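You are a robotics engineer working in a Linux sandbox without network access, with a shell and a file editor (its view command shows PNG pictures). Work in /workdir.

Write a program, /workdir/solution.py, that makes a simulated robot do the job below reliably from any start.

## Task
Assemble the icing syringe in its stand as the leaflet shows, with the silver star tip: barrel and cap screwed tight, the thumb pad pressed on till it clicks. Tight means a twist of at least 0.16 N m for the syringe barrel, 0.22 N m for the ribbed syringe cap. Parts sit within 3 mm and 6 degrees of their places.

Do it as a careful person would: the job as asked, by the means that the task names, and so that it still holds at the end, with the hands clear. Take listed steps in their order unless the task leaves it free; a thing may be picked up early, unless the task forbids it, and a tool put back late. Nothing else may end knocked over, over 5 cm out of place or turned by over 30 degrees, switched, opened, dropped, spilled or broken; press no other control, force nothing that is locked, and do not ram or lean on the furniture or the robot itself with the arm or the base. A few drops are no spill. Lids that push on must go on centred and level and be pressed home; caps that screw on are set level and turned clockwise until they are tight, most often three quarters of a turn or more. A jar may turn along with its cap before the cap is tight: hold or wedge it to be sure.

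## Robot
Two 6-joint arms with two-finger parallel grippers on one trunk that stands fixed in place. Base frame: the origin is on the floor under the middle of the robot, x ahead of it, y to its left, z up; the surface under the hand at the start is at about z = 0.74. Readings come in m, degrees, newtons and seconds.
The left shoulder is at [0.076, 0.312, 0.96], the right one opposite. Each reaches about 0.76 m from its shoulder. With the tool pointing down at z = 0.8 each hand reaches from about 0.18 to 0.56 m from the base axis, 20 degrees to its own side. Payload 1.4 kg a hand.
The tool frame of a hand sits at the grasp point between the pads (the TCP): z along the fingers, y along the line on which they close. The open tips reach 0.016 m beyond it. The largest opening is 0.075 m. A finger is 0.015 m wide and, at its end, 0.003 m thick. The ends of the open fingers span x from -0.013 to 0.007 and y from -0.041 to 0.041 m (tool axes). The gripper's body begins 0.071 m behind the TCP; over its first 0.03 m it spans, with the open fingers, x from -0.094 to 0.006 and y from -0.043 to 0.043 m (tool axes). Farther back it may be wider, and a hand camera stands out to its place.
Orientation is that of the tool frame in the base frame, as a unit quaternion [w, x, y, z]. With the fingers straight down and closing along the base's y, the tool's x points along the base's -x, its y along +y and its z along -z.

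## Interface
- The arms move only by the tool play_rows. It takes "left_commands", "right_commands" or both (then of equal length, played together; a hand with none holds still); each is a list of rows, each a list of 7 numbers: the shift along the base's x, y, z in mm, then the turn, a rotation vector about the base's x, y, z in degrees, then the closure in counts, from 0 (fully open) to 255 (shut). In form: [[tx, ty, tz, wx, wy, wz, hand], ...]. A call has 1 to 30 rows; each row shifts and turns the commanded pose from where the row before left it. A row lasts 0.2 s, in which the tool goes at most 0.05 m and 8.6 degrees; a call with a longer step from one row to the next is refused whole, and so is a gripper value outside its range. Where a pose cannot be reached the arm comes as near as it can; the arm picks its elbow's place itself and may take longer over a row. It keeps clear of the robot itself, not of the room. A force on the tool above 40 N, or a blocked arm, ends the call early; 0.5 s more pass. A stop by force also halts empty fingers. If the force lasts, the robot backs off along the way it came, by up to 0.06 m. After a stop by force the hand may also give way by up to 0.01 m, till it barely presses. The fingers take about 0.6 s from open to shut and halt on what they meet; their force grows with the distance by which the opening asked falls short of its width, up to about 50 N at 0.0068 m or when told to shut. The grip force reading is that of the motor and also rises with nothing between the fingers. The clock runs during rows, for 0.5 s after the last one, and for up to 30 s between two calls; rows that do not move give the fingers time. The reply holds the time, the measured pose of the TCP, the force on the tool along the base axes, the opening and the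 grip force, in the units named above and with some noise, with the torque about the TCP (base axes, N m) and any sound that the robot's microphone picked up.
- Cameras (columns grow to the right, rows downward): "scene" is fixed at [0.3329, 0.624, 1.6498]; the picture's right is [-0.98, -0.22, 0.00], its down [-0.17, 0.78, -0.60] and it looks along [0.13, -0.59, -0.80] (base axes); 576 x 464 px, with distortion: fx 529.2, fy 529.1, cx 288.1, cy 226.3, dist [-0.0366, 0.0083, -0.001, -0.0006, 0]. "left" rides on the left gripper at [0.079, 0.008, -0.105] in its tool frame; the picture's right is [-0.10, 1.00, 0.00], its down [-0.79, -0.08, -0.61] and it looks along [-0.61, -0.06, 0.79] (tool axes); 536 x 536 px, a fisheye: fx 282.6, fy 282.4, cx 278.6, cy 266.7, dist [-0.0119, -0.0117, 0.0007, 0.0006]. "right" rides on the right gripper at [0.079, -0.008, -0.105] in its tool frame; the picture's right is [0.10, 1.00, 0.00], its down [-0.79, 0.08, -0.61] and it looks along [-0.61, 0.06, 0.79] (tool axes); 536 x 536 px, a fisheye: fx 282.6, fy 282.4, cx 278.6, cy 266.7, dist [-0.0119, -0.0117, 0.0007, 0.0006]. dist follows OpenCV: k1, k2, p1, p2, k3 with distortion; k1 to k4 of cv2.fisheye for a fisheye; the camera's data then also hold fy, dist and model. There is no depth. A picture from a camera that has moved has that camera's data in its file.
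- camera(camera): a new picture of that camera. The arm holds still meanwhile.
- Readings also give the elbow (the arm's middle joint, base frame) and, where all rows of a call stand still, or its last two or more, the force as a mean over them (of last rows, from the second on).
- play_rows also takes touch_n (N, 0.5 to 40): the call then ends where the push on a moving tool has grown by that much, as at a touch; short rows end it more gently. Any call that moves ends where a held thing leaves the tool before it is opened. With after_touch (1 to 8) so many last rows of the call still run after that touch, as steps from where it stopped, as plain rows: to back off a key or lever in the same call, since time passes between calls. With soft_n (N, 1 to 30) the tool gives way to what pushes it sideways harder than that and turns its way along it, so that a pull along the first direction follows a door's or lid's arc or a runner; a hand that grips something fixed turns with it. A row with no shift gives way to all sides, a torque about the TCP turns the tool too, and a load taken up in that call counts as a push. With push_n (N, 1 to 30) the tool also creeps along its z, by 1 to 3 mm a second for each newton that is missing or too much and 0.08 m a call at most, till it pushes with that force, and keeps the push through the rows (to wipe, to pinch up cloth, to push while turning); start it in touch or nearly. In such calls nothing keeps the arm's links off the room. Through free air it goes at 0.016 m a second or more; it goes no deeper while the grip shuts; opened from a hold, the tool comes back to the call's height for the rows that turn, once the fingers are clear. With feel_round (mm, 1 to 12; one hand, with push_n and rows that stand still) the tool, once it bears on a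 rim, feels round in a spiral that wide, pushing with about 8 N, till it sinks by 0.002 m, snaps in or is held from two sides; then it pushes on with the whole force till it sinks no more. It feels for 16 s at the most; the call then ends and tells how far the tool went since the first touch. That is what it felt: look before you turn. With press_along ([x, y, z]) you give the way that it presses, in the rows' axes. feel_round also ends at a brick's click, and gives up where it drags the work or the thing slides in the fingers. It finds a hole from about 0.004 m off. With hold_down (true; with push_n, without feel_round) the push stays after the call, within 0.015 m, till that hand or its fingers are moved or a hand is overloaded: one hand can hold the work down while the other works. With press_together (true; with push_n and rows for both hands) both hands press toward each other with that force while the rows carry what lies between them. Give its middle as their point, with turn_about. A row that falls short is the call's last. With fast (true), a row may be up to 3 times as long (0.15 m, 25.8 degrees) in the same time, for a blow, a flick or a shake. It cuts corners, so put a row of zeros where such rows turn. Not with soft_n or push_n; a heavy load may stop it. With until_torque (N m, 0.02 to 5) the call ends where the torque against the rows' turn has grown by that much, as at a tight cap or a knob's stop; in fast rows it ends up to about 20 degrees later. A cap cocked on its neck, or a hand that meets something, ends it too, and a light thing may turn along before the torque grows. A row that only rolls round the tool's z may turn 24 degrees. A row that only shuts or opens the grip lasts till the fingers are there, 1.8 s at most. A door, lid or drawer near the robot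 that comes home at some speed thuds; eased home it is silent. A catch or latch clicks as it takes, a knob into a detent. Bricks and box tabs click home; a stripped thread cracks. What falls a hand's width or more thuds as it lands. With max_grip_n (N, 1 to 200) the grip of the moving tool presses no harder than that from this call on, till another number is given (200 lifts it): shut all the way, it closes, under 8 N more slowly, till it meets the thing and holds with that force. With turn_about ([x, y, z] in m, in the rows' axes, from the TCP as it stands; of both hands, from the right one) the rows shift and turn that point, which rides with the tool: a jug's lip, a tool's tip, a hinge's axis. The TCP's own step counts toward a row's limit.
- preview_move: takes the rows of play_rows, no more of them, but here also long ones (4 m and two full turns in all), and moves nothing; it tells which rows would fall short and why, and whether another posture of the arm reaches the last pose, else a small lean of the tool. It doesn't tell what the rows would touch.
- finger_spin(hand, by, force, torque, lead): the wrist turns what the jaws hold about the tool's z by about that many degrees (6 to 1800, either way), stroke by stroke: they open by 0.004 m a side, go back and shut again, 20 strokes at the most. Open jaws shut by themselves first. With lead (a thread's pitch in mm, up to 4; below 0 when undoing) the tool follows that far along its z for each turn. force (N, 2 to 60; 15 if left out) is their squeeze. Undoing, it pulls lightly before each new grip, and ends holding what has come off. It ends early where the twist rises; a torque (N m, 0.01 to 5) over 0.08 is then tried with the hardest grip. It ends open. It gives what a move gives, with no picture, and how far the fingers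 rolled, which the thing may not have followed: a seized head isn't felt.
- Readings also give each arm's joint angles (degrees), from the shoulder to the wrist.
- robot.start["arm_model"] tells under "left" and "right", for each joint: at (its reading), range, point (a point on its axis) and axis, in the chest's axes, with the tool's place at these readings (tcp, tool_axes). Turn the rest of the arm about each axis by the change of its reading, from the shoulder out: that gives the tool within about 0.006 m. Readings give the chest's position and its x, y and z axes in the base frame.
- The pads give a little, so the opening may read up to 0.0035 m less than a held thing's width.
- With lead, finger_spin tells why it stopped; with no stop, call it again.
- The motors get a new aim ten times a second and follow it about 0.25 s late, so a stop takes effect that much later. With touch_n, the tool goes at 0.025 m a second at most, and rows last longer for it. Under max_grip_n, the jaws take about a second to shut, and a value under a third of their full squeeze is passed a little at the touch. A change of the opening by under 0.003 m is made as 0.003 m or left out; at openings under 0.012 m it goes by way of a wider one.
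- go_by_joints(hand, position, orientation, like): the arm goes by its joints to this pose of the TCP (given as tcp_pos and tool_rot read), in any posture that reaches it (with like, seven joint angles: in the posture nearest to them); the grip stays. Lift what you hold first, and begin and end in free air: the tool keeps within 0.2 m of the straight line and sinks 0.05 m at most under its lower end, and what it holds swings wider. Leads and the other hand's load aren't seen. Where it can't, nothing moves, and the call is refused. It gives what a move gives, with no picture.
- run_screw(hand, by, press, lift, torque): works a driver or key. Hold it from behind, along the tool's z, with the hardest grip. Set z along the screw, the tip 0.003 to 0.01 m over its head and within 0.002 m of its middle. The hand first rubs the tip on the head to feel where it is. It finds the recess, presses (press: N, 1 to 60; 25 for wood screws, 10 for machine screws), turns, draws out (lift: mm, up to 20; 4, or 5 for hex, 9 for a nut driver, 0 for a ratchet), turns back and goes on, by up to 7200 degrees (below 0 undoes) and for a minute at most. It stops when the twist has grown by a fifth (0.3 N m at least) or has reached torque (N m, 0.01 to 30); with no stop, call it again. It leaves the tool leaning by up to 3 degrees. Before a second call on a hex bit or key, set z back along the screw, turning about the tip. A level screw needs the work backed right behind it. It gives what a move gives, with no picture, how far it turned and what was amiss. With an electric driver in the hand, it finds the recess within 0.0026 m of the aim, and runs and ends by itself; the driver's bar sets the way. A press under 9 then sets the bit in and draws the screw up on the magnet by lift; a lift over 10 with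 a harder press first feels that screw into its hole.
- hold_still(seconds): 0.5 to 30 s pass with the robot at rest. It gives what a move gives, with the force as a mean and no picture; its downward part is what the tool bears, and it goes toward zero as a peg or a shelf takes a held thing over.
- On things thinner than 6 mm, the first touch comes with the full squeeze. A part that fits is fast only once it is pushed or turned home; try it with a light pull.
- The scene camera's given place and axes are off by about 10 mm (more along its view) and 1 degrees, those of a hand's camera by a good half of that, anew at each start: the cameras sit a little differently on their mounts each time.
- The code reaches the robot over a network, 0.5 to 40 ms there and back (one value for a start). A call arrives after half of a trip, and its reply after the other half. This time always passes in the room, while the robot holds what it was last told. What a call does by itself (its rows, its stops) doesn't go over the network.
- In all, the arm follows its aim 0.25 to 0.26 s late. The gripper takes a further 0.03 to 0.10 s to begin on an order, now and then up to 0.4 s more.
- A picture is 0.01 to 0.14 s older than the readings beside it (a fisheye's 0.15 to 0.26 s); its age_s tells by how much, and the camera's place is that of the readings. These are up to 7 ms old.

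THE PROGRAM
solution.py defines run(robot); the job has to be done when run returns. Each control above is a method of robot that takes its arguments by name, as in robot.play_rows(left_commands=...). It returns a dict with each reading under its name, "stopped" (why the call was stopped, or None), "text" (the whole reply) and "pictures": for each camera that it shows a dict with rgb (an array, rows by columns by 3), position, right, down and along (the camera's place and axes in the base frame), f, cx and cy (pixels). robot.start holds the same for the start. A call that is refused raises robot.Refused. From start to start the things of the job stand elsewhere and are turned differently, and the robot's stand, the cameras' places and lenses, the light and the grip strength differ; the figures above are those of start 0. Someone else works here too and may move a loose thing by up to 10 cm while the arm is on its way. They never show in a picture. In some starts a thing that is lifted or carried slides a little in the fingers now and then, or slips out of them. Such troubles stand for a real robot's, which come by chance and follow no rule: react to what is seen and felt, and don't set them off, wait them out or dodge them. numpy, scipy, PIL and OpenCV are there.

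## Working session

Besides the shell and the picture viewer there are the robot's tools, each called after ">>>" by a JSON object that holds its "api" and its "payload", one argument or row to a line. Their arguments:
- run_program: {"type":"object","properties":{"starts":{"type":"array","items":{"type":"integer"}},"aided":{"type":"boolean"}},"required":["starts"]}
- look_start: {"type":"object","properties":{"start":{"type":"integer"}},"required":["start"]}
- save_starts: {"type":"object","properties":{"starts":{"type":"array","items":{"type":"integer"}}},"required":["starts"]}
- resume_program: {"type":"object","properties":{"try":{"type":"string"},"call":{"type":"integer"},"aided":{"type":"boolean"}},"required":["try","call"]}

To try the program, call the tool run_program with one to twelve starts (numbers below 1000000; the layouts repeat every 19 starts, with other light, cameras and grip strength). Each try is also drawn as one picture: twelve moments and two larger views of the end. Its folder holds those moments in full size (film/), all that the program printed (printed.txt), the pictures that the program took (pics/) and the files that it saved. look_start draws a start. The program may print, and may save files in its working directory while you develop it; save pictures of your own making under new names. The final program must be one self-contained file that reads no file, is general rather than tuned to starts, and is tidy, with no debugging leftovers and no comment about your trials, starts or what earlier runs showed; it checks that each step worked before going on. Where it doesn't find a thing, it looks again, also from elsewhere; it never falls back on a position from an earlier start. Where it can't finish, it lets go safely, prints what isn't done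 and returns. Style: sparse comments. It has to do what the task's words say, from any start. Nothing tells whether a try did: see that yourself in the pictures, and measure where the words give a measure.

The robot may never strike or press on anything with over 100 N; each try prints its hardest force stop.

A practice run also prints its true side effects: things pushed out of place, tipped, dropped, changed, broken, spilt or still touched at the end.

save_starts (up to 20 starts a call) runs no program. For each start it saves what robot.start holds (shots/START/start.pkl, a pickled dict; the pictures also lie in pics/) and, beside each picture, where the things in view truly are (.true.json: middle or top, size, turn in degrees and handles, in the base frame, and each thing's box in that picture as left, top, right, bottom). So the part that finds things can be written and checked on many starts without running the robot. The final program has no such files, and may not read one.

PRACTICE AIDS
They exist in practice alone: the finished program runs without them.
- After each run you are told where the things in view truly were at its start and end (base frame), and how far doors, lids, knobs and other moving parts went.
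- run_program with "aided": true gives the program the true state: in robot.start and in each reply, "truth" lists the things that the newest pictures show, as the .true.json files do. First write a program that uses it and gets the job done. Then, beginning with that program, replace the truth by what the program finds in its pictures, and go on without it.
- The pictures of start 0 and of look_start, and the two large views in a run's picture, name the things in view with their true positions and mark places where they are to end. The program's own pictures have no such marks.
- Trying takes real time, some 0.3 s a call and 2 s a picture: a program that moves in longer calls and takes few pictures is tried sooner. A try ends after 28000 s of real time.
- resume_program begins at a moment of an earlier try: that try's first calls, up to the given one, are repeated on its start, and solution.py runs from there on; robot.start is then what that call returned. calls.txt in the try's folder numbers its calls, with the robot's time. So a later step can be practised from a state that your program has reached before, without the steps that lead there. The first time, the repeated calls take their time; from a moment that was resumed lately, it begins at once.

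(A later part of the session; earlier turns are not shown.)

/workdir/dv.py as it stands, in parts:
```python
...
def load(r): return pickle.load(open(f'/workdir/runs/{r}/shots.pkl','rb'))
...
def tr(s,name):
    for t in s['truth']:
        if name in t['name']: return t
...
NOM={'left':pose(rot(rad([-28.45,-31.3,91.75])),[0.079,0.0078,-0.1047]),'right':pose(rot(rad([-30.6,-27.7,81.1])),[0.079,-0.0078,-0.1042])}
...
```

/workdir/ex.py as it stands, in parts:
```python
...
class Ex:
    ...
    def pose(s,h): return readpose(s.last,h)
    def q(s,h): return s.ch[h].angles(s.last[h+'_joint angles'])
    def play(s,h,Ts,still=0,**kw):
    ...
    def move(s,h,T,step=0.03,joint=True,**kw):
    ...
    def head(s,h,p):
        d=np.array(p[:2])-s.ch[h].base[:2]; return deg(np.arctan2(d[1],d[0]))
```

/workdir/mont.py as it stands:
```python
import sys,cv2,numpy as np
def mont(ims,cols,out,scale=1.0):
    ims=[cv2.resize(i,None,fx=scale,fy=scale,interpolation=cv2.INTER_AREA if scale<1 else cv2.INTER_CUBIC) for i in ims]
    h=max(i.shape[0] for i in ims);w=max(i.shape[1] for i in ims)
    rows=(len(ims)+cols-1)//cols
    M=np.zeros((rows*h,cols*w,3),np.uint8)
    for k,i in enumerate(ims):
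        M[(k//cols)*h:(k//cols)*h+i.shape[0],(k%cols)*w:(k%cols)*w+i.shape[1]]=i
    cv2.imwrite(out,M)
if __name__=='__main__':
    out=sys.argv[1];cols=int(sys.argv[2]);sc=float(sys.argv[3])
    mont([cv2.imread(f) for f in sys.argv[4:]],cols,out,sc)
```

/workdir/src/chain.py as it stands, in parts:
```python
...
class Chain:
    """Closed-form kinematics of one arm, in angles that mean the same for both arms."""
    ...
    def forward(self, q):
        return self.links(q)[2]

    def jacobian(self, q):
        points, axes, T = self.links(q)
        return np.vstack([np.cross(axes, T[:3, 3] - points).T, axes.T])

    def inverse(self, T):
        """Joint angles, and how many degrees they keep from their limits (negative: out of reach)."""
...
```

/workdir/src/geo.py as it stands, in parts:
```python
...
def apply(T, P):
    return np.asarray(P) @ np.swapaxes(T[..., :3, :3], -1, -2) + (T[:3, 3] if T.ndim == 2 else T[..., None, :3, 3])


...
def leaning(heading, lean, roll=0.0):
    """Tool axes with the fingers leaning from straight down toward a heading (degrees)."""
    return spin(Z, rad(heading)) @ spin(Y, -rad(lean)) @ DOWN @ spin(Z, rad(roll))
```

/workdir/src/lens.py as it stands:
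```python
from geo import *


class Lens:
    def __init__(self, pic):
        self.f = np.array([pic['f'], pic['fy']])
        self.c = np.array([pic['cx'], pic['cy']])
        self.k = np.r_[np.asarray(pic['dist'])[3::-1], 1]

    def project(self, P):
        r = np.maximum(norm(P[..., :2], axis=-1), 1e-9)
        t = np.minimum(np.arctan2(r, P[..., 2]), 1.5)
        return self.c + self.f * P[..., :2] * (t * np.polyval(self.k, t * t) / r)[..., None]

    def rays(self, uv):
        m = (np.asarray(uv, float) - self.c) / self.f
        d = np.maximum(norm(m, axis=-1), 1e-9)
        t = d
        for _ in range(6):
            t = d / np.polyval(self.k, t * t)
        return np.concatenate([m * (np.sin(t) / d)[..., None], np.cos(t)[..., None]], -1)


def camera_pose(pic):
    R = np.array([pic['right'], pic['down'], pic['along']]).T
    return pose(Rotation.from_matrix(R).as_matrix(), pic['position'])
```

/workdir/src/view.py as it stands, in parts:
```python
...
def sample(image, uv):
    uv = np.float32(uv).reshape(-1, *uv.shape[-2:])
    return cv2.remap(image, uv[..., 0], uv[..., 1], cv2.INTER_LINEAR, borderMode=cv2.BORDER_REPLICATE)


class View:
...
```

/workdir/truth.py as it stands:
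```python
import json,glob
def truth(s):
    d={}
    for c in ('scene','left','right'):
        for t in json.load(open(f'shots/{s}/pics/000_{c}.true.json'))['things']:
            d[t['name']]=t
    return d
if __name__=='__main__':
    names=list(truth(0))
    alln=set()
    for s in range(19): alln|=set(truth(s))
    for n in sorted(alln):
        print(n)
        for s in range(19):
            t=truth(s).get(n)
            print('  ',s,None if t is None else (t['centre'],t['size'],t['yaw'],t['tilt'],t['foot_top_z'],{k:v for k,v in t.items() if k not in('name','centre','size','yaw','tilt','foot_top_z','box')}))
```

View /workdir/v/a.png

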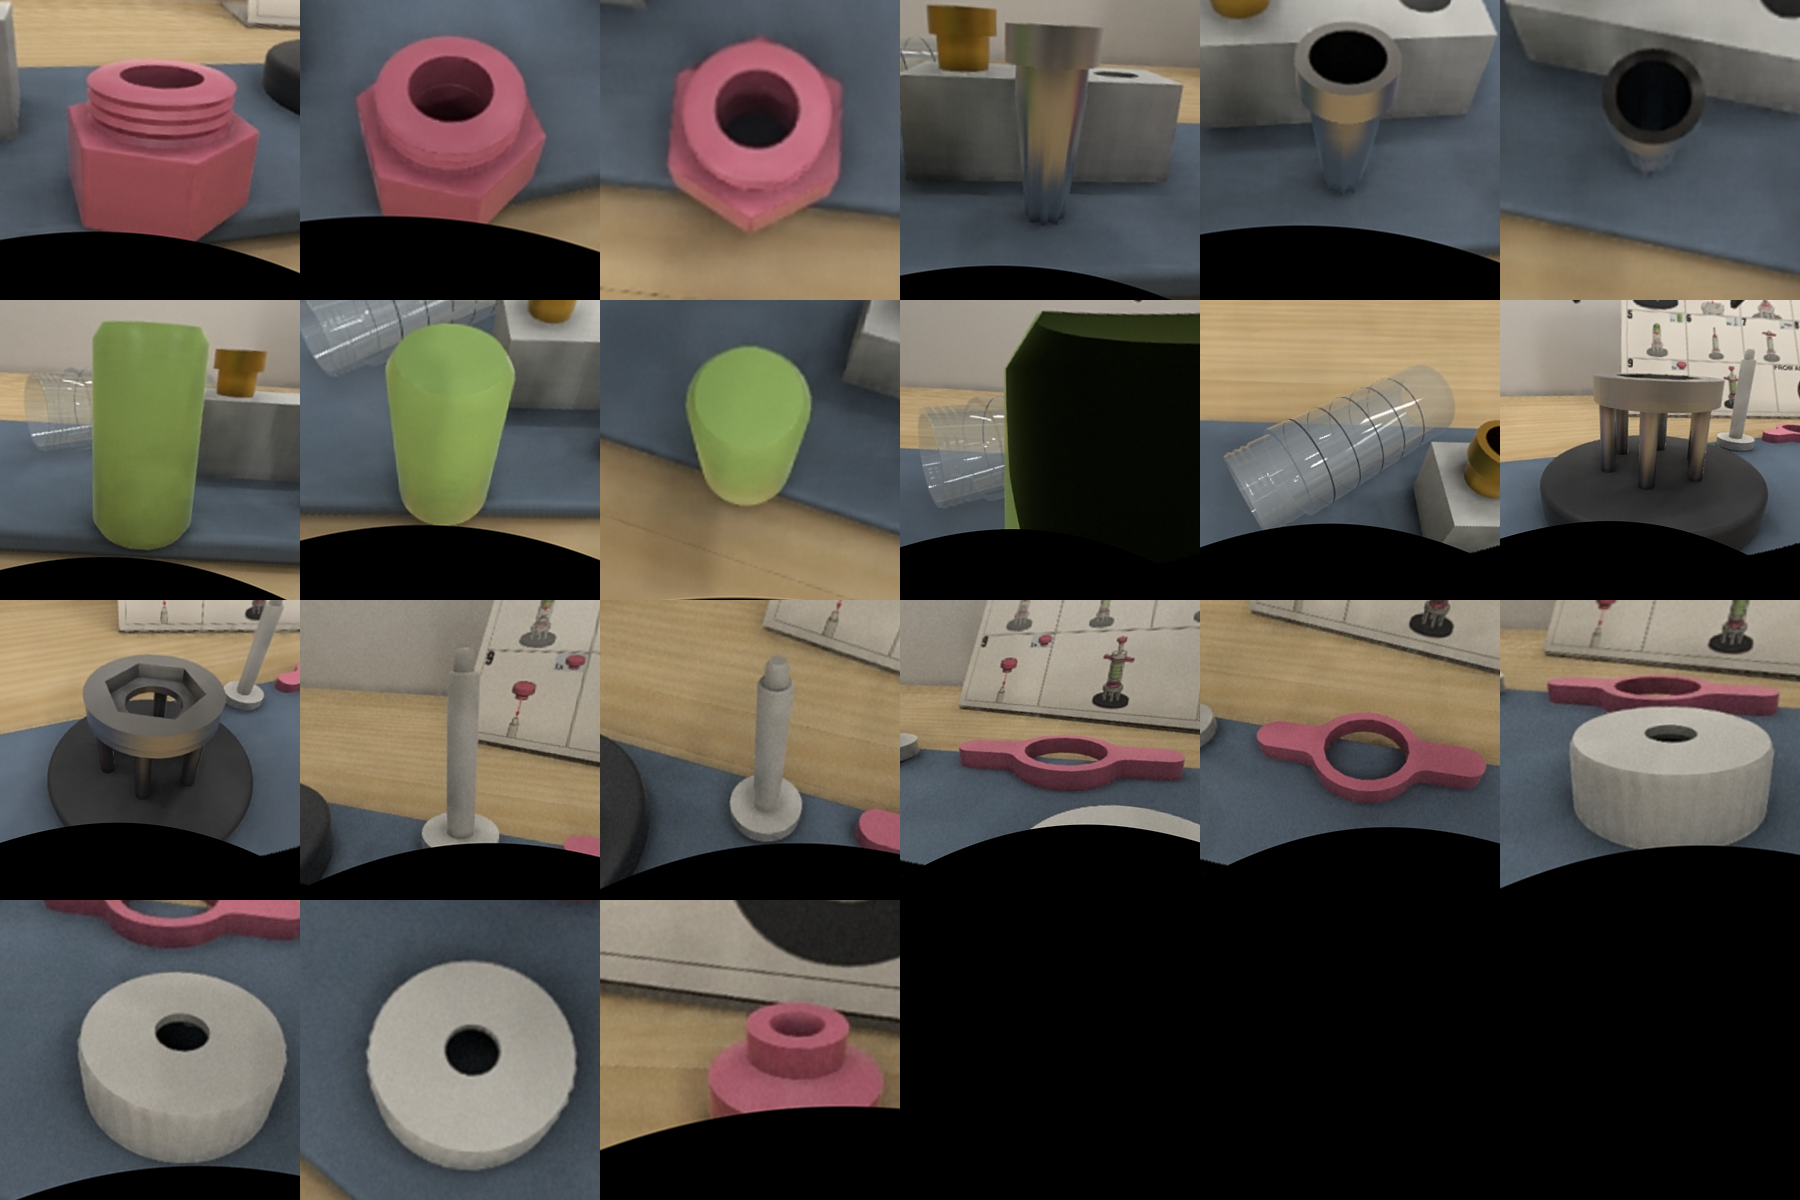

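```bash
cd /workdir; cat > t2.py <<'EOF'
from dv import *
import glob
for r in sorted(glob.glob('runs/00[57]*')):
    mv=pickle.load(open(r+'/moves.pkl','rb'))
    for h in('left','right'):
        M=[m for m in mv if m[0]==h]
        q0,qc,qm=[deg(np.array([m[i] for m in M])) for i in(1,2,3)]
        e=qm-qc;s=np.sign(qm-q0)*(abs(qm-q0)>1)
        out=[]
        for j in range(6):
            k=s[:,j]!=0
            A=np.c_[np.ones(k.sum()),-s[k,j]];x=np.linalg.lstsq(A,e[k,j],rcond=None)[0]
            out.append('%5.2f %5.2f (%4.2f)'%(x[0],x[1],np.std(e[k,j]-A@x)))
        print(r[5:],h[0],' | '.join(out))
mv=pickle.load(open('runs/007_start0/moves.pkl','rb'))
for m in mv[:24]: print(deg(m[3]-m[1]).round(1),deg(m[3]-m[2]).round(2),m[4])
EOF
python3 t2.py; cat runs/007_start0/calls.txt | head -8
```

```text
005_start0 l  0.03  0.38 (0.19) | -0.11  1.25 (0.31) |  0.38  1.13 (0.31) | -0.13  0.93 (0.31) | -0.03  0.84 (0.21) |  0.03  0.87 (0.21)
005_start0 r  0.07  0.26 (0.18) |  0.03  1.41 (0.27) |  0.25  1.10 (0.27) | -0.04  1.01 (0.29) | -0.08  0.89 (0.23) | -0.08  0.94 (0.15)
005_start13 l  0.02  0.44 (0.22) | -0.04  1.15 (0.20) |  0.27  1.12 (0.33) | -0.00  0.74 (0.26) |  0.05  1.03 (0.20) |  0.08  0.81 (0.32)
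005_start13 r  0.14  0.20 (0.23) |  0.08  1.34 (0.29) |  0.13  0.92 (0.39) | -0.02  0.87 (0.32) | -0.13  0.76 (0.20) | -0.10  0.80 (0.21)
005_start4 l  0.01  0.26 (0.20) |  0.06  1.18 (0.31) |  0.12  0.95 (0.28) |  0.05  0.83 (0.28) | -0.05  1.00 (0.24) |  0.03  0.80 (0.34)
005_start4 r  0.00  0.27 (0.23) | -0.06  1.17 (0.37) |  0.36  0.87 (0.64) | -0.14  0.97 (0.38) | -0.02  0.96 (0.15) | -0.02  0.91 (0.19)
005_start9 l  0.04  0.37 (0.21) | -0.01  1.26 (0.26) |  0.21  1.09 (0.21) |  0.01  0.91 (0.26) | -0.08  0.80 (0.20) |  0.03  0.97 (0.33)
005_start9 r -0.02  0.22 (0.22) |  0.03  1.39 (0.35) |  0.24  1.01 (0.35) | -0.10  0.85 (0.29) |  0.04  1.05 (0.27) |  0.01  0.76 (0.15)
007_start0 l -0.08  0.39 (0.11) |  0.04  1.27 (0.30) |  0.45  1.04 (0.27) | -0.48  1.85 (0.41) | -0.03  0.81 (0.21) | -0.09  1.01 (0.14)
007_start0 r  0.09  0.38 (0.14) |  0.13  1.50 (0.31) |  0.39  1.09 (0.29) | -0.36  1.83 (0.48) |  0.08  0.83 (0.10) |  0.02  0.88 (0.16)
007_start15 l -0.04  0.24 (0.14) | -0.05  1.24 (0.30) |  0.26  1.00 (0.24) | -0.07  1.80 (0.56) | -0.09  0.97 (0.19) | -0.14  0.88 (0.19)
007_start15 r  0.15  0.28 (0.10) |  0.08  1.36 (0.28) |  0.22  1.02 (0.25) | -0.15  1.86 (0.41) |  0.00  0.75 (0.03) |  0.06  0.87 (0.14)
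007_start2 l  0.07  0.46 (0.17) |  0.01  1.31 (0.37) |  0.28  1.10 (0.35) | -0.22  1.75 (0.54) | -0.07  0.91 (0.22) | -0.06  0.99 (0.24)
007_start2 r -0.01  0.39 (0.20) |  0.11  1.16 (0.33) |  0.20  1.05 (0.31) | -0.38  1.92 (0.43) | -0.12  0.88 (0.13) | -0.08  0.86 (0.22)
007_start8 l  0.06  0.33 (0.20) |  0.08  1.23 (0.68) |  0.15  1.07 (0.44) | -0.14  1.62 (0.54) | -0.21  1.06 (0.19) |  0.06  1.02 (0.24)
007_start8 r -0.02  0.37 (0.17) | -0.00  1.44 (0.30) |  0.26  1.05 (0.41) | -0.14  1.86 (0.51) | -0.00  0.81 (0.17) | -0.02  0.91 (0.11)
[-51.   29.2 -31.8  -8.8   0.7  42.6] [ 0.16 -1.22  1.09  0.86 -0.66 -1.03] [-5.1, 1.1, -2.6]
[  -5.8  -26.    69.  -100.4    7.4   -1.7] [ 0.56  1.24 -0.7   2.63 -0.76  0.8 ] [3.6, -0.9, -0.3]
[ -0.1  18.2   4.6 -26.1   0.2  -0.1] [ 0.46 -1.   -0.66  1.54 -0.56  0.7 ] [1.1, 0.0, 2.0]
[  0.  -18.4  -2.6  21.1   0.    0. ] [ 0.46  1.04  1.3  -2.37 -0.56  0.7 ] [-1.0, 0.7, -2.6]
[  1.1   8.2 -35.4  52.1  -2.4   0.7] [-0.48 -1.53  1.89 -2.49  0.76 -0.86] [-4.0, 1.2, -2.0]
[  0.    9.3   8.1 -15.7   0.    0. ] [-0.48 -1.12 -0.22  0.91  0.76 -0.86] [-0.4, -1.2, 1.1]
[ 0.  -6.5 -8.5 16.4 -0.1  0. ] [-0.48  1.27  1.49 -1.79  0.66 -0.86] [-1.3, -1.3, -2.7]
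[  2.9  18.6 -41.4  46.1   1.7  17.6] [-0.55 -1.93  2.14 -2.36 -0.59 -1.1 ] [-6.6, 1.6, -1.8]
[  0.    3.3  13.6 -15.5   0.1   0.5] [-0.55 -1.32 -0.38  0.95 -0.49 -0.6 ] [-0.5, 0.6, 1.6]
[  0.   -0.2 -14.2  15.8   0.   -0.1] [-0.55  1.17  1.54 -2.06 -0.49 -0.7 ] [0.1, -0.2, -2.4]
[  8.  -33.2  76.9 -95.1  -3.8 -20.4] [-0.52  1.55 -0.84  2.17  0.84  0.94] [3.1, -1.7, -0.9]
[  0.   18.6   5.  -26.5   0.   -0.2] [-0.52 -0.79 -0.46  1.23  0.84  0.74] [0.4, -0.2, 2.3]
[  0.1 -18.9  -3.1  21.9  -0.1   0. ] [-0.42  1.25  1.06 -2.43  0.74  0.74] [-0.7, -0.3, -2.6]
[  0.6   8.2 -35.3  52.   -1.2   0.1] [-0.51 -1.38  1.69 -2.53  0.79  0.09] [-3.0, -0.2, -0.2]
[  0.    9.4   7.9 -15.5  -0.1   0. ] [-0.51 -1.02 -0.63  1.23  0.69  0.09] [0.7, -0.1, 1.4]
[ 0.  -6.7 -8.3 15.7  0.   0. ] [-0.51  1.32  1.29 -2.33  0.69  0.09] [-0.1, -0.6, -2.5]
[  2.2  18.7 -40.9  46.    3.7  15.9] [-0.56 -1.69  1.98 -2.32 -0.67 -1.35] [-5.9, 0.8, -0.9]
[  0.3   3.4  13.  -15.2   0.1   0.5] [-0.26 -1.21 -0.83  1.2  -0.57 -0.85] [0.4, 0.5, 2.0]
[  0.   -0.2 -13.5  15.4   0.    0. ] [-0.26  1.51  1.48 -2.12 -0.57 -0.85] [0.9, 1.0, -1.2]
[  8.2 -37.7  79.4 -93.   -7.5 -17.9] [-0.46  1.34 -0.65  1.99  0.94  1.03] [3.7, -0.3, -0.6]
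[  0.   20.7   5.5 -29.   -0.2  -0.2] [-0.46 -0.45 -0.58  0.92  0.74  0.83] [1.0, -2.2, 1.8]
[  0.1 -20.9  -3.7  24.2  -0.1   0. ] [-0.36  1.14  1.15 -2.81  0.64  0.83] [-0.7, -0.7, -2.9]
[ -0.2   9.3 -34.1  50.2   0.   -0.9] [-0.01 -1.26  1.71 -2.57 -0.32  0.48] [-4.2, -0.5, -0.7]
[  0.1  10.1   8.1 -16.5   0.    0. ] [ 0.09 -0.8  -0.56  0.94 -0.32  0.48] [-0.3, 0.8, 1.2]
1 3.6 s play_rows
2 3.6 s camera
3 8.5 s play_rows
4 10.7 s play_rows
5 10.8 s camera
6 12.7 s play_rows
7 15.6 s play_rows
8 17.3 s play_rows
```

```bash
cd /workdir; python3 -c "
from dv import *
S=load('007_start0');s=S[1]
print({k:v for k,v in s['read'].items() if k.startswith('left')})
print({k:v for k,v in s['pic'].items() if k!='rgb'})
st=pickle.load(open('shots/0/start.pkl','rb'))
print(deg(Chain(st['arm_model']['left'],'left').range));print(deg(Chain(st['arm_model']['right'],'right').range))
print(st['text'][:3000])
"; cat runs/007_start0/printed.txt | tail -20
```

```text
{'left_tcp_pos': [0.4957, 0.1722, 0.8507], 'left_tool_rot': [0.586, 0.066, 0.806, -0.057], 'left_force': [1.1, 0.0, 2.0], 'left_wrist_torque': [-0.02, 0.08, -0.05], 'left_finger_gap': 0.0749, 'left_grasp_force': 0.1, 'left_joint angles': [19.0, 26.3, 0.0, 143.4, -61.6, 98.3, 3.6], 'left_elbow': [0.1901, 0.2549, 1.197], "left joints allow a turn about the tool's z of": [120.0, -110.0]}
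{'position': array([0.3752, 0.2004, 0.8072]), 'right': array([0.2018, 0.9763, 0.0778]), 'down': array([-0.3468, -0.003 ,  0.9379]), 'along': array([ 0.916 , -0.2162,  0.3381]), 'f': 282.6, 'cx': 278.6, 'cy': 266.7, 'fy': 282.4, 'dist': array([-0.0119, -0.0117,  0.0007,  0.0006]), 'model': 'fisheye', 'age_s': 0.185}
[[-173.  -88.  -88. -178.  -88. -118.]
 [ 148.  118.   85.   -2.   88.  118.]]
[[-148.  -88.  -88. -178.  -88. -118.]
 [ 173.  118.   85.   -2.   88.  118.]]
t: 0.0
left_tcp_pos: [0.2481, 0.4794, 0.9711]
left_tool_rot: [-0.002, -0.006, 1.0, -0.001]
left_force: [-0.6, 0.4, -0.2]
left_wrist_torque: [0.03, 0.01, -0.04]
left_finger_gap: 0.0749
left_grasp_force: 0.0
left_joint angles: [-37.9, 4.9, 0.0, 101.6, 73.7, 90.0, -37.2]
left_elbow: [0.0939, 0.3261, 1.2231]
right_tcp_pos: [0.277, -0.4421, 1.0172]
right_tool_rot: [-0.005, 0.006, 1.0, -0.002]
right_force: [0.3, 0.3, -0.1]
right_wrist_torque: [0.04, 0.0, 0.01]
right_finger_gap: 0.0749
right_grasp_force: 0.0
right_joint angles: [-28.4, 6.3, 0.0, 89.5, 84.6, 90.4, -27.7]
right_elbow: [0.103, -0.323, 1.2221]
chest position: [-0.0001, -0.0002, 0.9599]
chest axes: [[1.0, -0.0004, 0.0], [0.0004, 1.0, 0.0], [0.0, 0.0, 1.0]]
```

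```bash
cd /workdir; cat > solution.py <<'EOF'
import sys
sys.path.insert(0,'/workdir')
from ex import *
def run(robot):
    e=Ex(robot);h='left';c=e.ch[h];out=[]
    for p,lean in (([0.50,0.1,0.92],45),([0.36,0.1,0.90],5)):
        T=pose(leaning(e.head(h,p),lean),p);e.move(h,T);q0=c.inverse(T)[0]
        def go(dq,n=1):
            qa=c.inverse(e.aim[h])[0]
            r=e.play(h,c.forward(qa+np.outer(np.arange(1,n+1)/n,q0+rad(dq)-qa)))
            out.append((lean,dq,deg(c.inverse(e.pose(h))[0]-q0),deg(e.q(h)-q0),r[h+'_force'],r[h+'_wrist_torque'],e.q(h),r['t']))
        sg=np.array([1,1,-1,-1,1,1.])
        for a in np.r_[np.arange(0,3.1,.3),np.arange(2.7,-3.1,-.3),np.arange(-2.7,0.1,.3)]: go(sg*a)
        for a,n in ((3,1),(3,1),(3,1),(-3,2),(-3,1),(3,6),(-3,6),(3,15),(-3,15)): go(sg*a,n)
    pickle.dump(out,open('o.pkl','wb'))
EOF
```

```text
(no output)
```

>>> {"api": "run_program", "payload": {
  "starts": [0,3]
}}

```text
start 0: the program ran to its end; ended at 95 s after 102 calls; force stops 0; side effects: none; picture: runs/008_start0/film.png
truly, at the start (base frame, m): syringe stand middle [0.522, 0.05, 0.782], turned -90.0 degrees; six-sided syringe nose middle [0.465, 0.177, 0.765], turned 93.0 degrees; collared star tip middle [0.477, 0.259, 0.776], turned -77.0 degrees; chilled buttercream roll middle [0.458, 0.329, 0.781], turned 102.0 degrees; syringe plunger middle [0.573, -0.052, 0.792], turned 80.0 degrees; winged finger grip middle [0.579, -0.148, 0.754], turned -88.0 degrees; syringe barrel middle [0.555, 0.341, 0.772], turned 132.0 degrees; ribbed syringe cap middle [0.494, -0.171, 0.758], turned -167.0 degrees; thumb pad middle [0.632, -0.308, 0.75], turned 34.0 degrees; collared plain tip middle [0.522, 0.287, 0.781], turned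 -90.0 degrees
truly, at the end (base frame, m): syringe stand middle [0.522, 0.05, 0.782], turned -90.0 degrees; six-sided syringe nose middle [0.465, 0.177, 0.765], turned 93.0 degrees; collared star tip middle [0.477, 0.259, 0.776], turned -77.0 degrees; chilled buttercream roll middle [0.458, 0.329, 0.781], turned 102.0 degrees; syringe plunger middle [0.573, -0.052, 0.792], turned 80.0 degrees; winged finger grip middle [0.579, -0.148, 0.754], turned -88.0 degrees; syringe barrel middle [0.555, 0.341, 0.772], turned 132.0 degrees; ribbed syringe cap middle [0.494, -0.171, 0.758], turned -167.0 degrees; thumb pad middle [0.632, -0.308, 0.75], turned 34.0 degrees; syringe parts board middle [0.522, 0.05, 0.763], turned -90.0 degrees; collared plain tip middle [0.522, 0.287, 0.781], turned -90.0 degrees

start 3: the program ran to its end; ended at 94 s after 102 calls; force stops 0; side effects: none; picture: runs/008_start3/film.png
truly, at the start (base frame, m): syringe stand middle [0.546, 0.006, 0.782], turned 11.0 degrees; six-sided syringe nose middle [0.568, 0.138, 0.765], turned 51.0 degrees; collared star tip middle [0.439, 0.16, 0.766], turned 114.0 degrees; chilled buttercream roll middle [0.458, 0.353, 0.781], turned -37.0 degrees; syringe plunger middle [0.637, -0.107, 0.766], turned 111.0 degrees; winged finger grip middle [0.461, -0.224, 0.754], turned -59.0 degrees; syringe barrel middle [0.545, 0.291, 0.772], turned 47.0 degrees; ribbed syringe cap middle [0.516, -0.333, 0.758], turned 118.0 degrees; thumb pad middle [0.59, -0.323, 0.76], turned 154.0 degrees; syringe parts board middle [0.522, 0.0, 0.763], turned -90.0 degrees; collared plain tip middle [0.522, 0.237, 0.781], turned -90.0 degrees
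truly, at the end (base frame, m): syringe stand middle [0.546, 0.006, 0.782], turned 11.0 degrees; six-sided syringe nose middle [0.568, 0.138, 0.765], turned 51.0 degrees; collared star tip middle [0.439, 0.16, 0.766], turned 114.0 degrees; chilled buttercream roll middle [0.458, 0.353, 0.781], turned -37.0 degrees; syringe plunger middle [0.637, -0.107, 0.766], turned 111.0 degrees; winged finger grip middle [0.461, -0.224, 0.754], turned -59.0 degrees; ribbed syringe cap middle [0.516, -0.333, 0.758], turned 118.0 degrees; thumb pad middle [0.59, -0.323, 0.76], turned 154.0 degrees; syringe parts board middle [0.522, 0.0, 0.763], turned -90.0 degrees
```

```bash
cd /workdir; cat > t3.py <<'EOF'
from dv import *
def plot(series,W=300,H=260,lim=3.2):
    im=np.full((H,W,3),255,np.uint8)
    f=lambda x,y:(int(W/2+x/lim*W/2),int(H/2-y/lim*H/2))
    for k in range(-3,4):
        cv2.line(im,f(k,-lim),f(k,lim),(220,)*3);cv2.line(im,f(-lim,k),f(lim,k),(220,)*3)
    for (x,y),c in zip(series,[(255,0,0),(0,0,255)]):
        for i in range(len(x)):
            cv2.circle(im,f(x[i],y[i]),2,c,-1)
            if i: cv2.line(im,f(x[i-1],y[i-1]),f(x[i],y[i]),c)
    return im
O=[pickle.load(open(f'runs/008_start{s}/o.pkl','rb')) for s in(0,3)]
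ims=[]
for lean in(45,5):
    for j in range(6):
        ims.append(plot([([o[1][j] for o in X if o[0]==lean][:41],[o[2][j] for o in X if o[0]==lean][:41]) for X in O]))
mont(ims,6,'v/a.png')
for lean in (45,5):
  for o in [o for o in O[0] if o[0]==lean][41:]: print(o[1][0],(o[2]-o[1]).round(2),o[4],o[5],o[7])
st=pickle.load(open('shots/0/start.pkl','rb'));c=Chain(st['arm_model']['left'],'left')
for X in O:
  for lean in(45,5):
    Y_=[o for o in X if o[0]==lean]
    tau=np.array([c.jacobian(o[6]).T@np.r_[o[4],o[5]] for o in Y_]);e=rad(np.array([o[2]-o[1] for o in Y_]))
    print(lean,[ (np.polyfit(e[:,j],tau[:,j],1).round(2).tolist(),np.std(tau[:,j]-np.polyval(np.polyfit(e[:,j],tau[:,j],1),e[:,j])).round(2).item()) for j in range(6)])
EOF
python3 t3.py
```

```text
3.0 [-0.12 -1.09  1.3   1.38 -1.09 -1.43] [-3.3, 1.7, -0.9] [-0.04, 0.05, -0.1] 34.4
3.0 [-0.12 -1.03  1.15  1.27 -0.57 -0.91] [-4.7, 1.8, 0.2] [-0.01, 0.04, -0.04] 35.1
3.0 [-0.12 -1.02  1.11  1.29 -0.57 -0.92] [-3.7, 1.0, -0.4] [0.03, 0.05, -0.06] 35.8
-3.0 [ 0.32  1.4  -0.57 -1.71  1.06  1.37] [2.9, -1.9, -0.5] [0.03, -0.08, 0.06] 36.7
-3.0 [ 0.26  1.29 -0.51 -1.5   0.54  0.74] [3.4, -2.1, 0.8] [-0.03, -0.06, 0.07] 37.5
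3.0 [-0.33 -1.37  1.53  1.17 -1.02 -1.01] [-3.3, 1.3, 0.1] [-0.02, 0.09, -0.09] 39.2
-3.0 [ 0.58  1.49 -0.86 -1.28  0.8   1.1 ] [3.8, -2.1, -0.2] [-0.04, -0.04, 0.05] 40.9
3.0 [-0.29 -1.21  1.28  1.23 -1.06 -0.79] [-4.2, 1.2, -0.1] [0.02, 0.04, -0.07] 44.4
-3.0 [ 0.58  1.38 -0.65 -1.23  0.75  1.02] [3.7, -2.1, -0.6] [-0.03, -0.05, 0.07] 47.9
3.0 [-0.31 -1.45  1.85  0.86 -1.13 -1.13] [-2.6, 2.6, -0.4] [-0.05, 0.06, -0.05] 81.5
3.0 [-0.27 -1.53  1.7   0.39 -0.65 -0.62] [-3.9, 1.9, -0.3] [0.0, 0.08, -0.02] 82.2
3.0 [-0.27 -1.51  1.67  0.4  -0.65 -0.63] [-3.6, 1.3, -0.8] [0.01, 0.09, -0.03] 82.9
-3.0 [ 0.33  1.   -0.32 -1.33  1.07  1.45] [3.8, -1.7, 1.6] [-0.02, -0.09, 0.02] 83.8
-3.0 [ 0.26  0.84 -0.28 -0.75  0.55  0.69] [1.7, -2.1, -0.7] [0.02, -0.07, 0.05] 84.5
3.0 [-0.52 -1.38  1.48  0.87 -0.89 -0.83] [-4.1, 2.7, -0.6] [-0.03, 0.05, -0.06] 86.3
-3.0 [ 0.39  1.19 -0.26 -1.14  0.92  1.02] [3.9, -1.8, 0.6] [0.01, -0.04, 0.06] 88.0
3.0 [-0.46 -1.46  1.44  0.66 -0.8  -0.9 ] [-3.5, 1.7, -0.2] [0.01, 0.08, -0.02] 91.5
-3.0 [ 0.61  1.34 -0.54 -1.03  0.8   0.92] [3.8, -1.9, 0.6] [0.01, -0.06, 0.03] 95.0
45 [([25.2, -0.01], 0.22), ([-3.92, 0.07], 0.43), ([70.78, -0.35], 0.3), ([37.57, 0.02], 0.27), ([6.3, 0.01], 0.08), ([2.08, -0.0], 0.03)]
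5 [([22.92, -0.02], 0.16), ([-19.22, 0.07], 0.26), ([79.58, -0.57], 0.35), ([61.51, 0.15], 0.44), ([7.11, -0.0], 0.08), ([1.67, 0.0], 0.03)]
45 [([24.36, 0.06], 0.27), ([-7.26, 0.09], 0.27), ([62.67, -0.14], 0.34), ([40.29, 0.03], 0.25), ([4.87, 0.02], 0.1), ([2.56, -0.02], 0.04)]
5 [([20.82, 0.04], 0.15), ([-17.62, 0.13], 0.22), ([74.57, -0.44], 0.49), ([60.41, 0.24], 0.47), ([5.93, 0.0], 0.09), ([1.84, -0.01], 0.03)]
```

View /workdir/v/a.png

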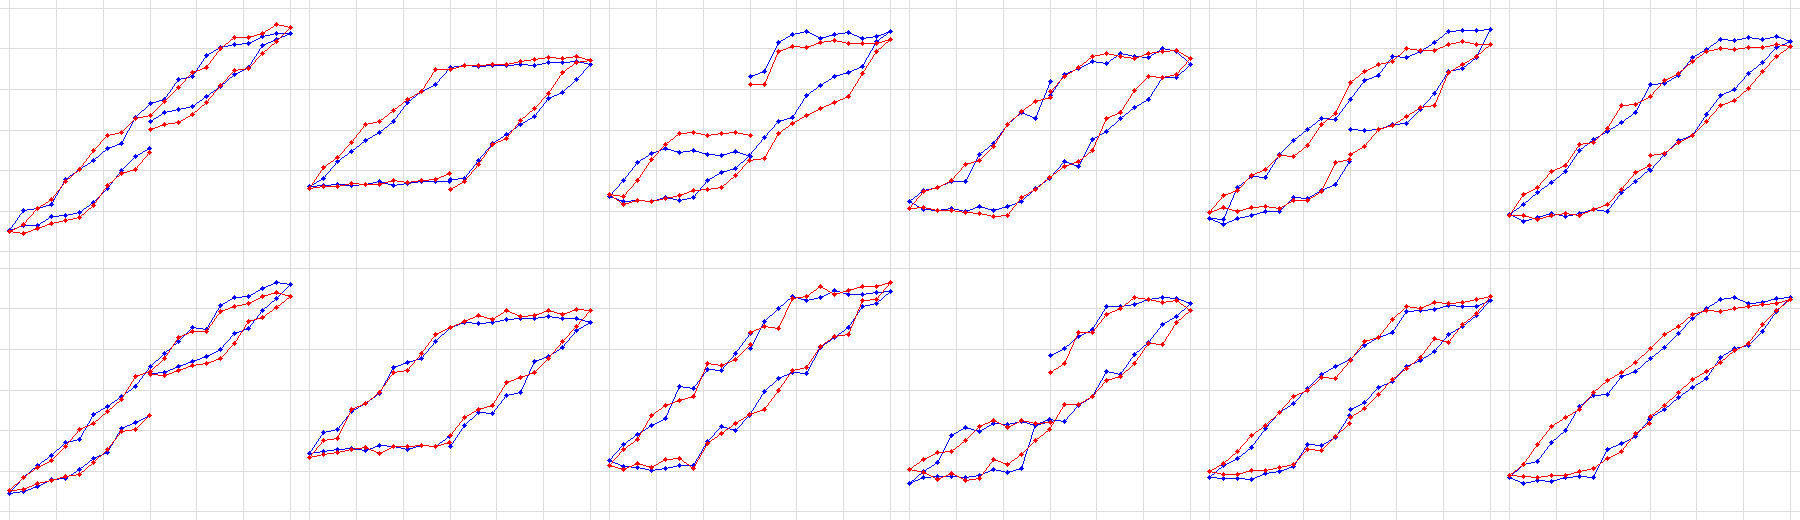

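```bash
cd /workdir; cat > solution.py <<'EOF'
import sys
sys.path.insert(0,'/workdir')
from ex import *
def run(robot):
    e=Ex(robot);h='left';c=e.ch[h];out=[]
    p=[0.50,0.1,0.92];lean=45
    T=pose(leaning(e.head(h,p),lean),p);e.move(h,T,still=3);q0=c.inverse(T)[0]
    def go(j,dq,n=1):
        qa=c.inverse(e.aim[h])[0]
        r=e.play(h,c.forward(qa+np.outer(np.arange(1,n+1)/n,q0+rad(dq)-qa)))
        out.append((j,dq,deg(c.inverse(e.pose(h))[0]-q0),deg(e.q(h)-q0),r[h+'_force'],r[h+'_wrist_torque'],e.q(h),r['t'],e.pose(h)))
    for j,a0 in enumerate((0.5,1.5,1.4,1.4,1.0,1.0)):
        for a in a0+np.arange(0,1.25,0.05): go(j,np.eye(6)[j]*a)
        go(j,np.zeros(6))
    pickle.dump(out,open('o.pkl','wb'))
EOF
cat > t3.py <<'EOF'
from dv import *
import sys
O=pickle.load(open(f'runs/{sys.argv[1]}/o.pkl','rb'))
np.set_printoptions(precision=2,linewidth=250)
for j in range(6):
    Y_=[o for o in O if o[0]==j][:-1]
    print(j,np.array([o[2][j] for o in Y_]));print('   others ptp',np.ptp([o[2] for o in Y_],axis=0))
    print('   step mm',norm(np.diff([o[8][:3,3] for o in Y_],axis=0),axis=1)*1000)
EOF
```

```text
(no output)
```

>>> {"api": "run_program", "payload": {
  "starts": [0]
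}}

```text
start 0: the program ran to its end; ended at 117 s after 157 calls; force stops 0; side effects: none; picture: runs/009_start0/film.png
truly, at the start (base frame, m): syringe stand middle [0.522, 0.05, 0.782], turned -90.0 degrees; six-sided syringe nose middle [0.465, 0.177, 0.765], turned 93.0 degrees; collared star tip middle [0.477, 0.259, 0.776], turned -77.0 degrees; chilled buttercream roll middle [0.458, 0.329, 0.781], turned 102.0 degrees; syringe plunger middle [0.573, -0.052, 0.792], turned 80.0 degrees; winged finger grip middle [0.579, -0.148, 0.754], turned -88.0 degrees; syringe barrel middle [0.555, 0.341, 0.772], turned 132.0 degrees; ribbed syringe cap middle [0.494, -0.171, 0.758], turned -167.0 degrees; thumb pad middle [0.632, -0.308, 0.75], turned 34.0 degrees; collared plain tip middle [0.522, 0.287, 0.781], turned -90.0 degrees
truly, at the end (base frame, m): syringe stand middle [0.522, 0.05, 0.782], turned -90.0 degrees; six-sided syringe nose middle [0.465, 0.177, 0.765], turned 93.0 degrees; collared star tip middle [0.477, 0.259, 0.776], turned -77.0 degrees; chilled buttercream roll middle [0.458, 0.329, 0.781], turned 102.0 degrees; syringe plunger middle [0.573, -0.052, 0.792], turned 80.0 degrees; winged finger grip middle [0.579, -0.148, 0.754], turned -88.0 degrees; syringe barrel middle [0.555, 0.341, 0.772], turned 132.0 degrees; ribbed syringe cap middle [0.494, -0.171, 0.758], turned -167.0 degrees; thumb pad middle [0.632, -0.308, 0.75], turned 34.0 degrees; syringe parts board middle [0.522, 0.05, 0.763], turned -90.0 degrees; collared plain tip middle [0.522, 0.287, 0.781], turned -90.0 degrees; syringe leaflet middle [0.797, -0.219, 0.873], turned -105.0 degrees
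```

```bash
cd /workdir; python3 t3.py 009_start0
```

```text
0 [0.5  0.51 0.52 0.56 0.58 0.58 0.61 0.61 0.64 0.61 0.62 0.62 0.73 0.73 0.85 0.91 0.92 1.03 1.04 1.05 1.08 1.21 1.23 1.23 1.25]
   others ptp [0.75 0.2  0.24 0.34 0.24 0.32]
   step mm [0.1  0.14 0.78 0.17 0.1  0.2  0.14 0.28 0.1  0.14 0.1  0.42 0.3  0.9  0.7  0.14 1.14 0.22 0.14 0.22 1.03 0.22 0.   0.17]
1 [0.29 0.3  0.37 0.4  0.48 0.64 0.63 0.64 0.91 0.89 0.9  0.9  0.91 0.96 1.   1.27 1.28 1.29 1.29 1.29 1.75 1.68 1.69 1.68 1.77]
   others ptp [0.2  1.47 0.29 0.38 0.28 0.16]
   step mm [0.41 0.14 0.76 0.17 1.53 0.14 0.14 2.22 0.1  0.14 0.17 0.1  0.91 0.17 2.01 0.1  0.1  0.17 0.1  3.02 0.   0.14 0.14 0.1 ]
2 [-0.02  0.02  0.04  0.11  0.18  0.18  0.37  0.52  0.56  0.68  0.71  0.93  0.98  0.98  1.04  1.04  1.06  1.07  1.06  1.09  1.11  1.06  1.07  1.09  1.04]
   others ptp [0.15 0.19 1.13 0.25 0.22 0.14]
   step mm [0.1  0.1  0.77 0.24 0.   1.56 0.54 0.14 1.36 0.1  2.09 0.1  0.   0.17 0.   0.1  0.14 0.1  0.1  0.17 0.24 0.1  0.1  0.  ]
3 [0.56 0.59 0.58 0.61 1.41 1.39 1.42 1.47 1.5  1.52 1.55 1.58 1.6  1.62 1.42 2.14 2.1  2.13 2.17 2.2  2.24 2.06 2.08 2.12 2.14]
   others ptp [0.16 0.18 0.42 1.68 0.2  0.09]
   step mm [0.17 0.46 0.14 2.62 0.37 0.14 0.24 0.17 0.14 0.17 0.14 0.1  0.1  0.22 2.03 0.3  0.17 0.2  0.17 0.22 0.2  0.1  0.17 0.24]
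4 [-0.06  0.1   0.1   0.1   0.09  0.53  0.46  0.46  0.47  0.48  0.48  0.49  0.95  0.94  0.94  0.95  0.95  0.91  0.98  0.99  0.99  1.41  1.41  1.42  1.42]
   others ptp [0.2  0.18 0.37 0.33 1.48 0.19]
   step mm [0.14 0.1  0.14 0.14 0.54 0.87 0.1  0.14 0.14 0.22 0.1  0.5  0.54 0.1  0.17 0.14 0.45 0.75 0.3  0.14 0.68 0.3  0.14 0.1 ]
5 [0.31 0.55 0.54 0.55 0.55 0.54 0.41 0.42 0.42 0.43 1.04 1.03 1.03 1.03 1.03 1.04 1.04 1.04 1.05 1.05 1.53 1.55 1.54 1.53 1.53]
   others ptp [0.12 0.14 0.3  0.35 0.31 1.24]
   step mm [0.22 0.14 0.17 0.2  0.22 0.14 0.14 0.14 0.14 0.52 0.24 0.   0.1  0.14 0.1  0.1  0.   0.22 0.1  0.22 0.17 0.14 0.14 0.1 ]
```

```bash
cd /workdir
cat > t4.py <<'EOF'
from models import *
import glob
from truth import truth
# colour statistics
for r in sorted(glob.glob('runs/007*')):
    S=load(r[5:])
    for h in NOM:
        acc={}
        for s in S:
            if s['cam']!=h: continue
            v=View(s['pic'])
            if s['tag']=='survey':
                for nm,P in (('wood',[[0.33+0.01*i,(0.1+0.02*j)*(1 if h=='left' else -1),0.74] for i in range(5) for j in range(10)]),):
                    uv=v.lens.project(apply(inv(v.read),np.array(P)));acc.setdefault(nm,[]).append(np.median(sample(v.image,uv)[0],0))
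                im=v.image.reshape(-1,3);k=(im[:,2]>im[:,0]*1.1)&(im[:,2]>50);acc['blue']=[np.median(im[k],0)]
                continue
            t=tr(s,s['tag'])
            if t is None: continue
            uv=v.lens.project(apply(inv(v.read),np.array([t['centre']])))
            acc.setdefault(s['tag'],[]).append(sample(v.image,uv)[0,0])
        print(r[5:],h,{k:np.median(x,0).round().astype(int).tolist() for k,x in acc.items() if k not in('barrel','star','stand')})
ims=[]
for r in ('005_start0','005_start4','005_start9','005_start13'):
    S=load(r)
    for h in NOM: ims.append(cv2.rotate([s for s in S if s['cam']==h][1]['pic']['rgb'][...,::-1].copy(),cv2.ROTATE_180))
mont(ims,4,'v/a.png',0.9)
EOF
python3 t4.py
```

```text
007_start0 left {'wood': [164, 141, 106], 'blue': [88, 99, 110], 'nose': [159, 91, 106], 'roll': [134, 156, 81]}
007_start0 right {'wood': [173, 150, 111], 'blue': [92, 105, 117], 'plunger': [125, 112, 92], 'winged': [66, 52, 60], 'cap': [164, 159, 150], 'thumb': [124, 64, 67]}
007_start15 left {'wood': [147, 127, 95], 'blue': [81, 93, 106], 'nose': [151, 91, 101], 'roll': [88, 100, 51]}
007_start15 right {'wood': [157, 132, 96], 'blue': [83, 92, 104], 'plunger': [135, 127, 118], 'winged': [67, 72, 80], 'cap': [180, 170, 161], 'thumb': [174, 94, 109]}
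007_start2 left {'wood': [139, 124, 93], 'blue': [77, 89, 101], 'nose': [91, 49, 59], 'roll': [100, 119, 62]}
007_start2 right {'wood': [151, 133, 99], 'blue': [76, 88, 100], 'plunger': [132, 121, 104], 'winged': [73, 59, 69], 'cap': [183, 180, 172], 'thumb': [166, 94, 110]}
007_start8 left {'wood': [127, 111, 83], 'blue': [70, 82, 93], 'nose': [33, 34, 40], 'roll': [43, 53, 59]}
007_start8 right {'wood': [165, 140, 102], 'blue': [88, 97, 108], 'plunger': [163, 136, 97], 'winged': [58, 60, 67], 'cap': [189, 179, 168], 'thumb': [159, 84, 97]}
```

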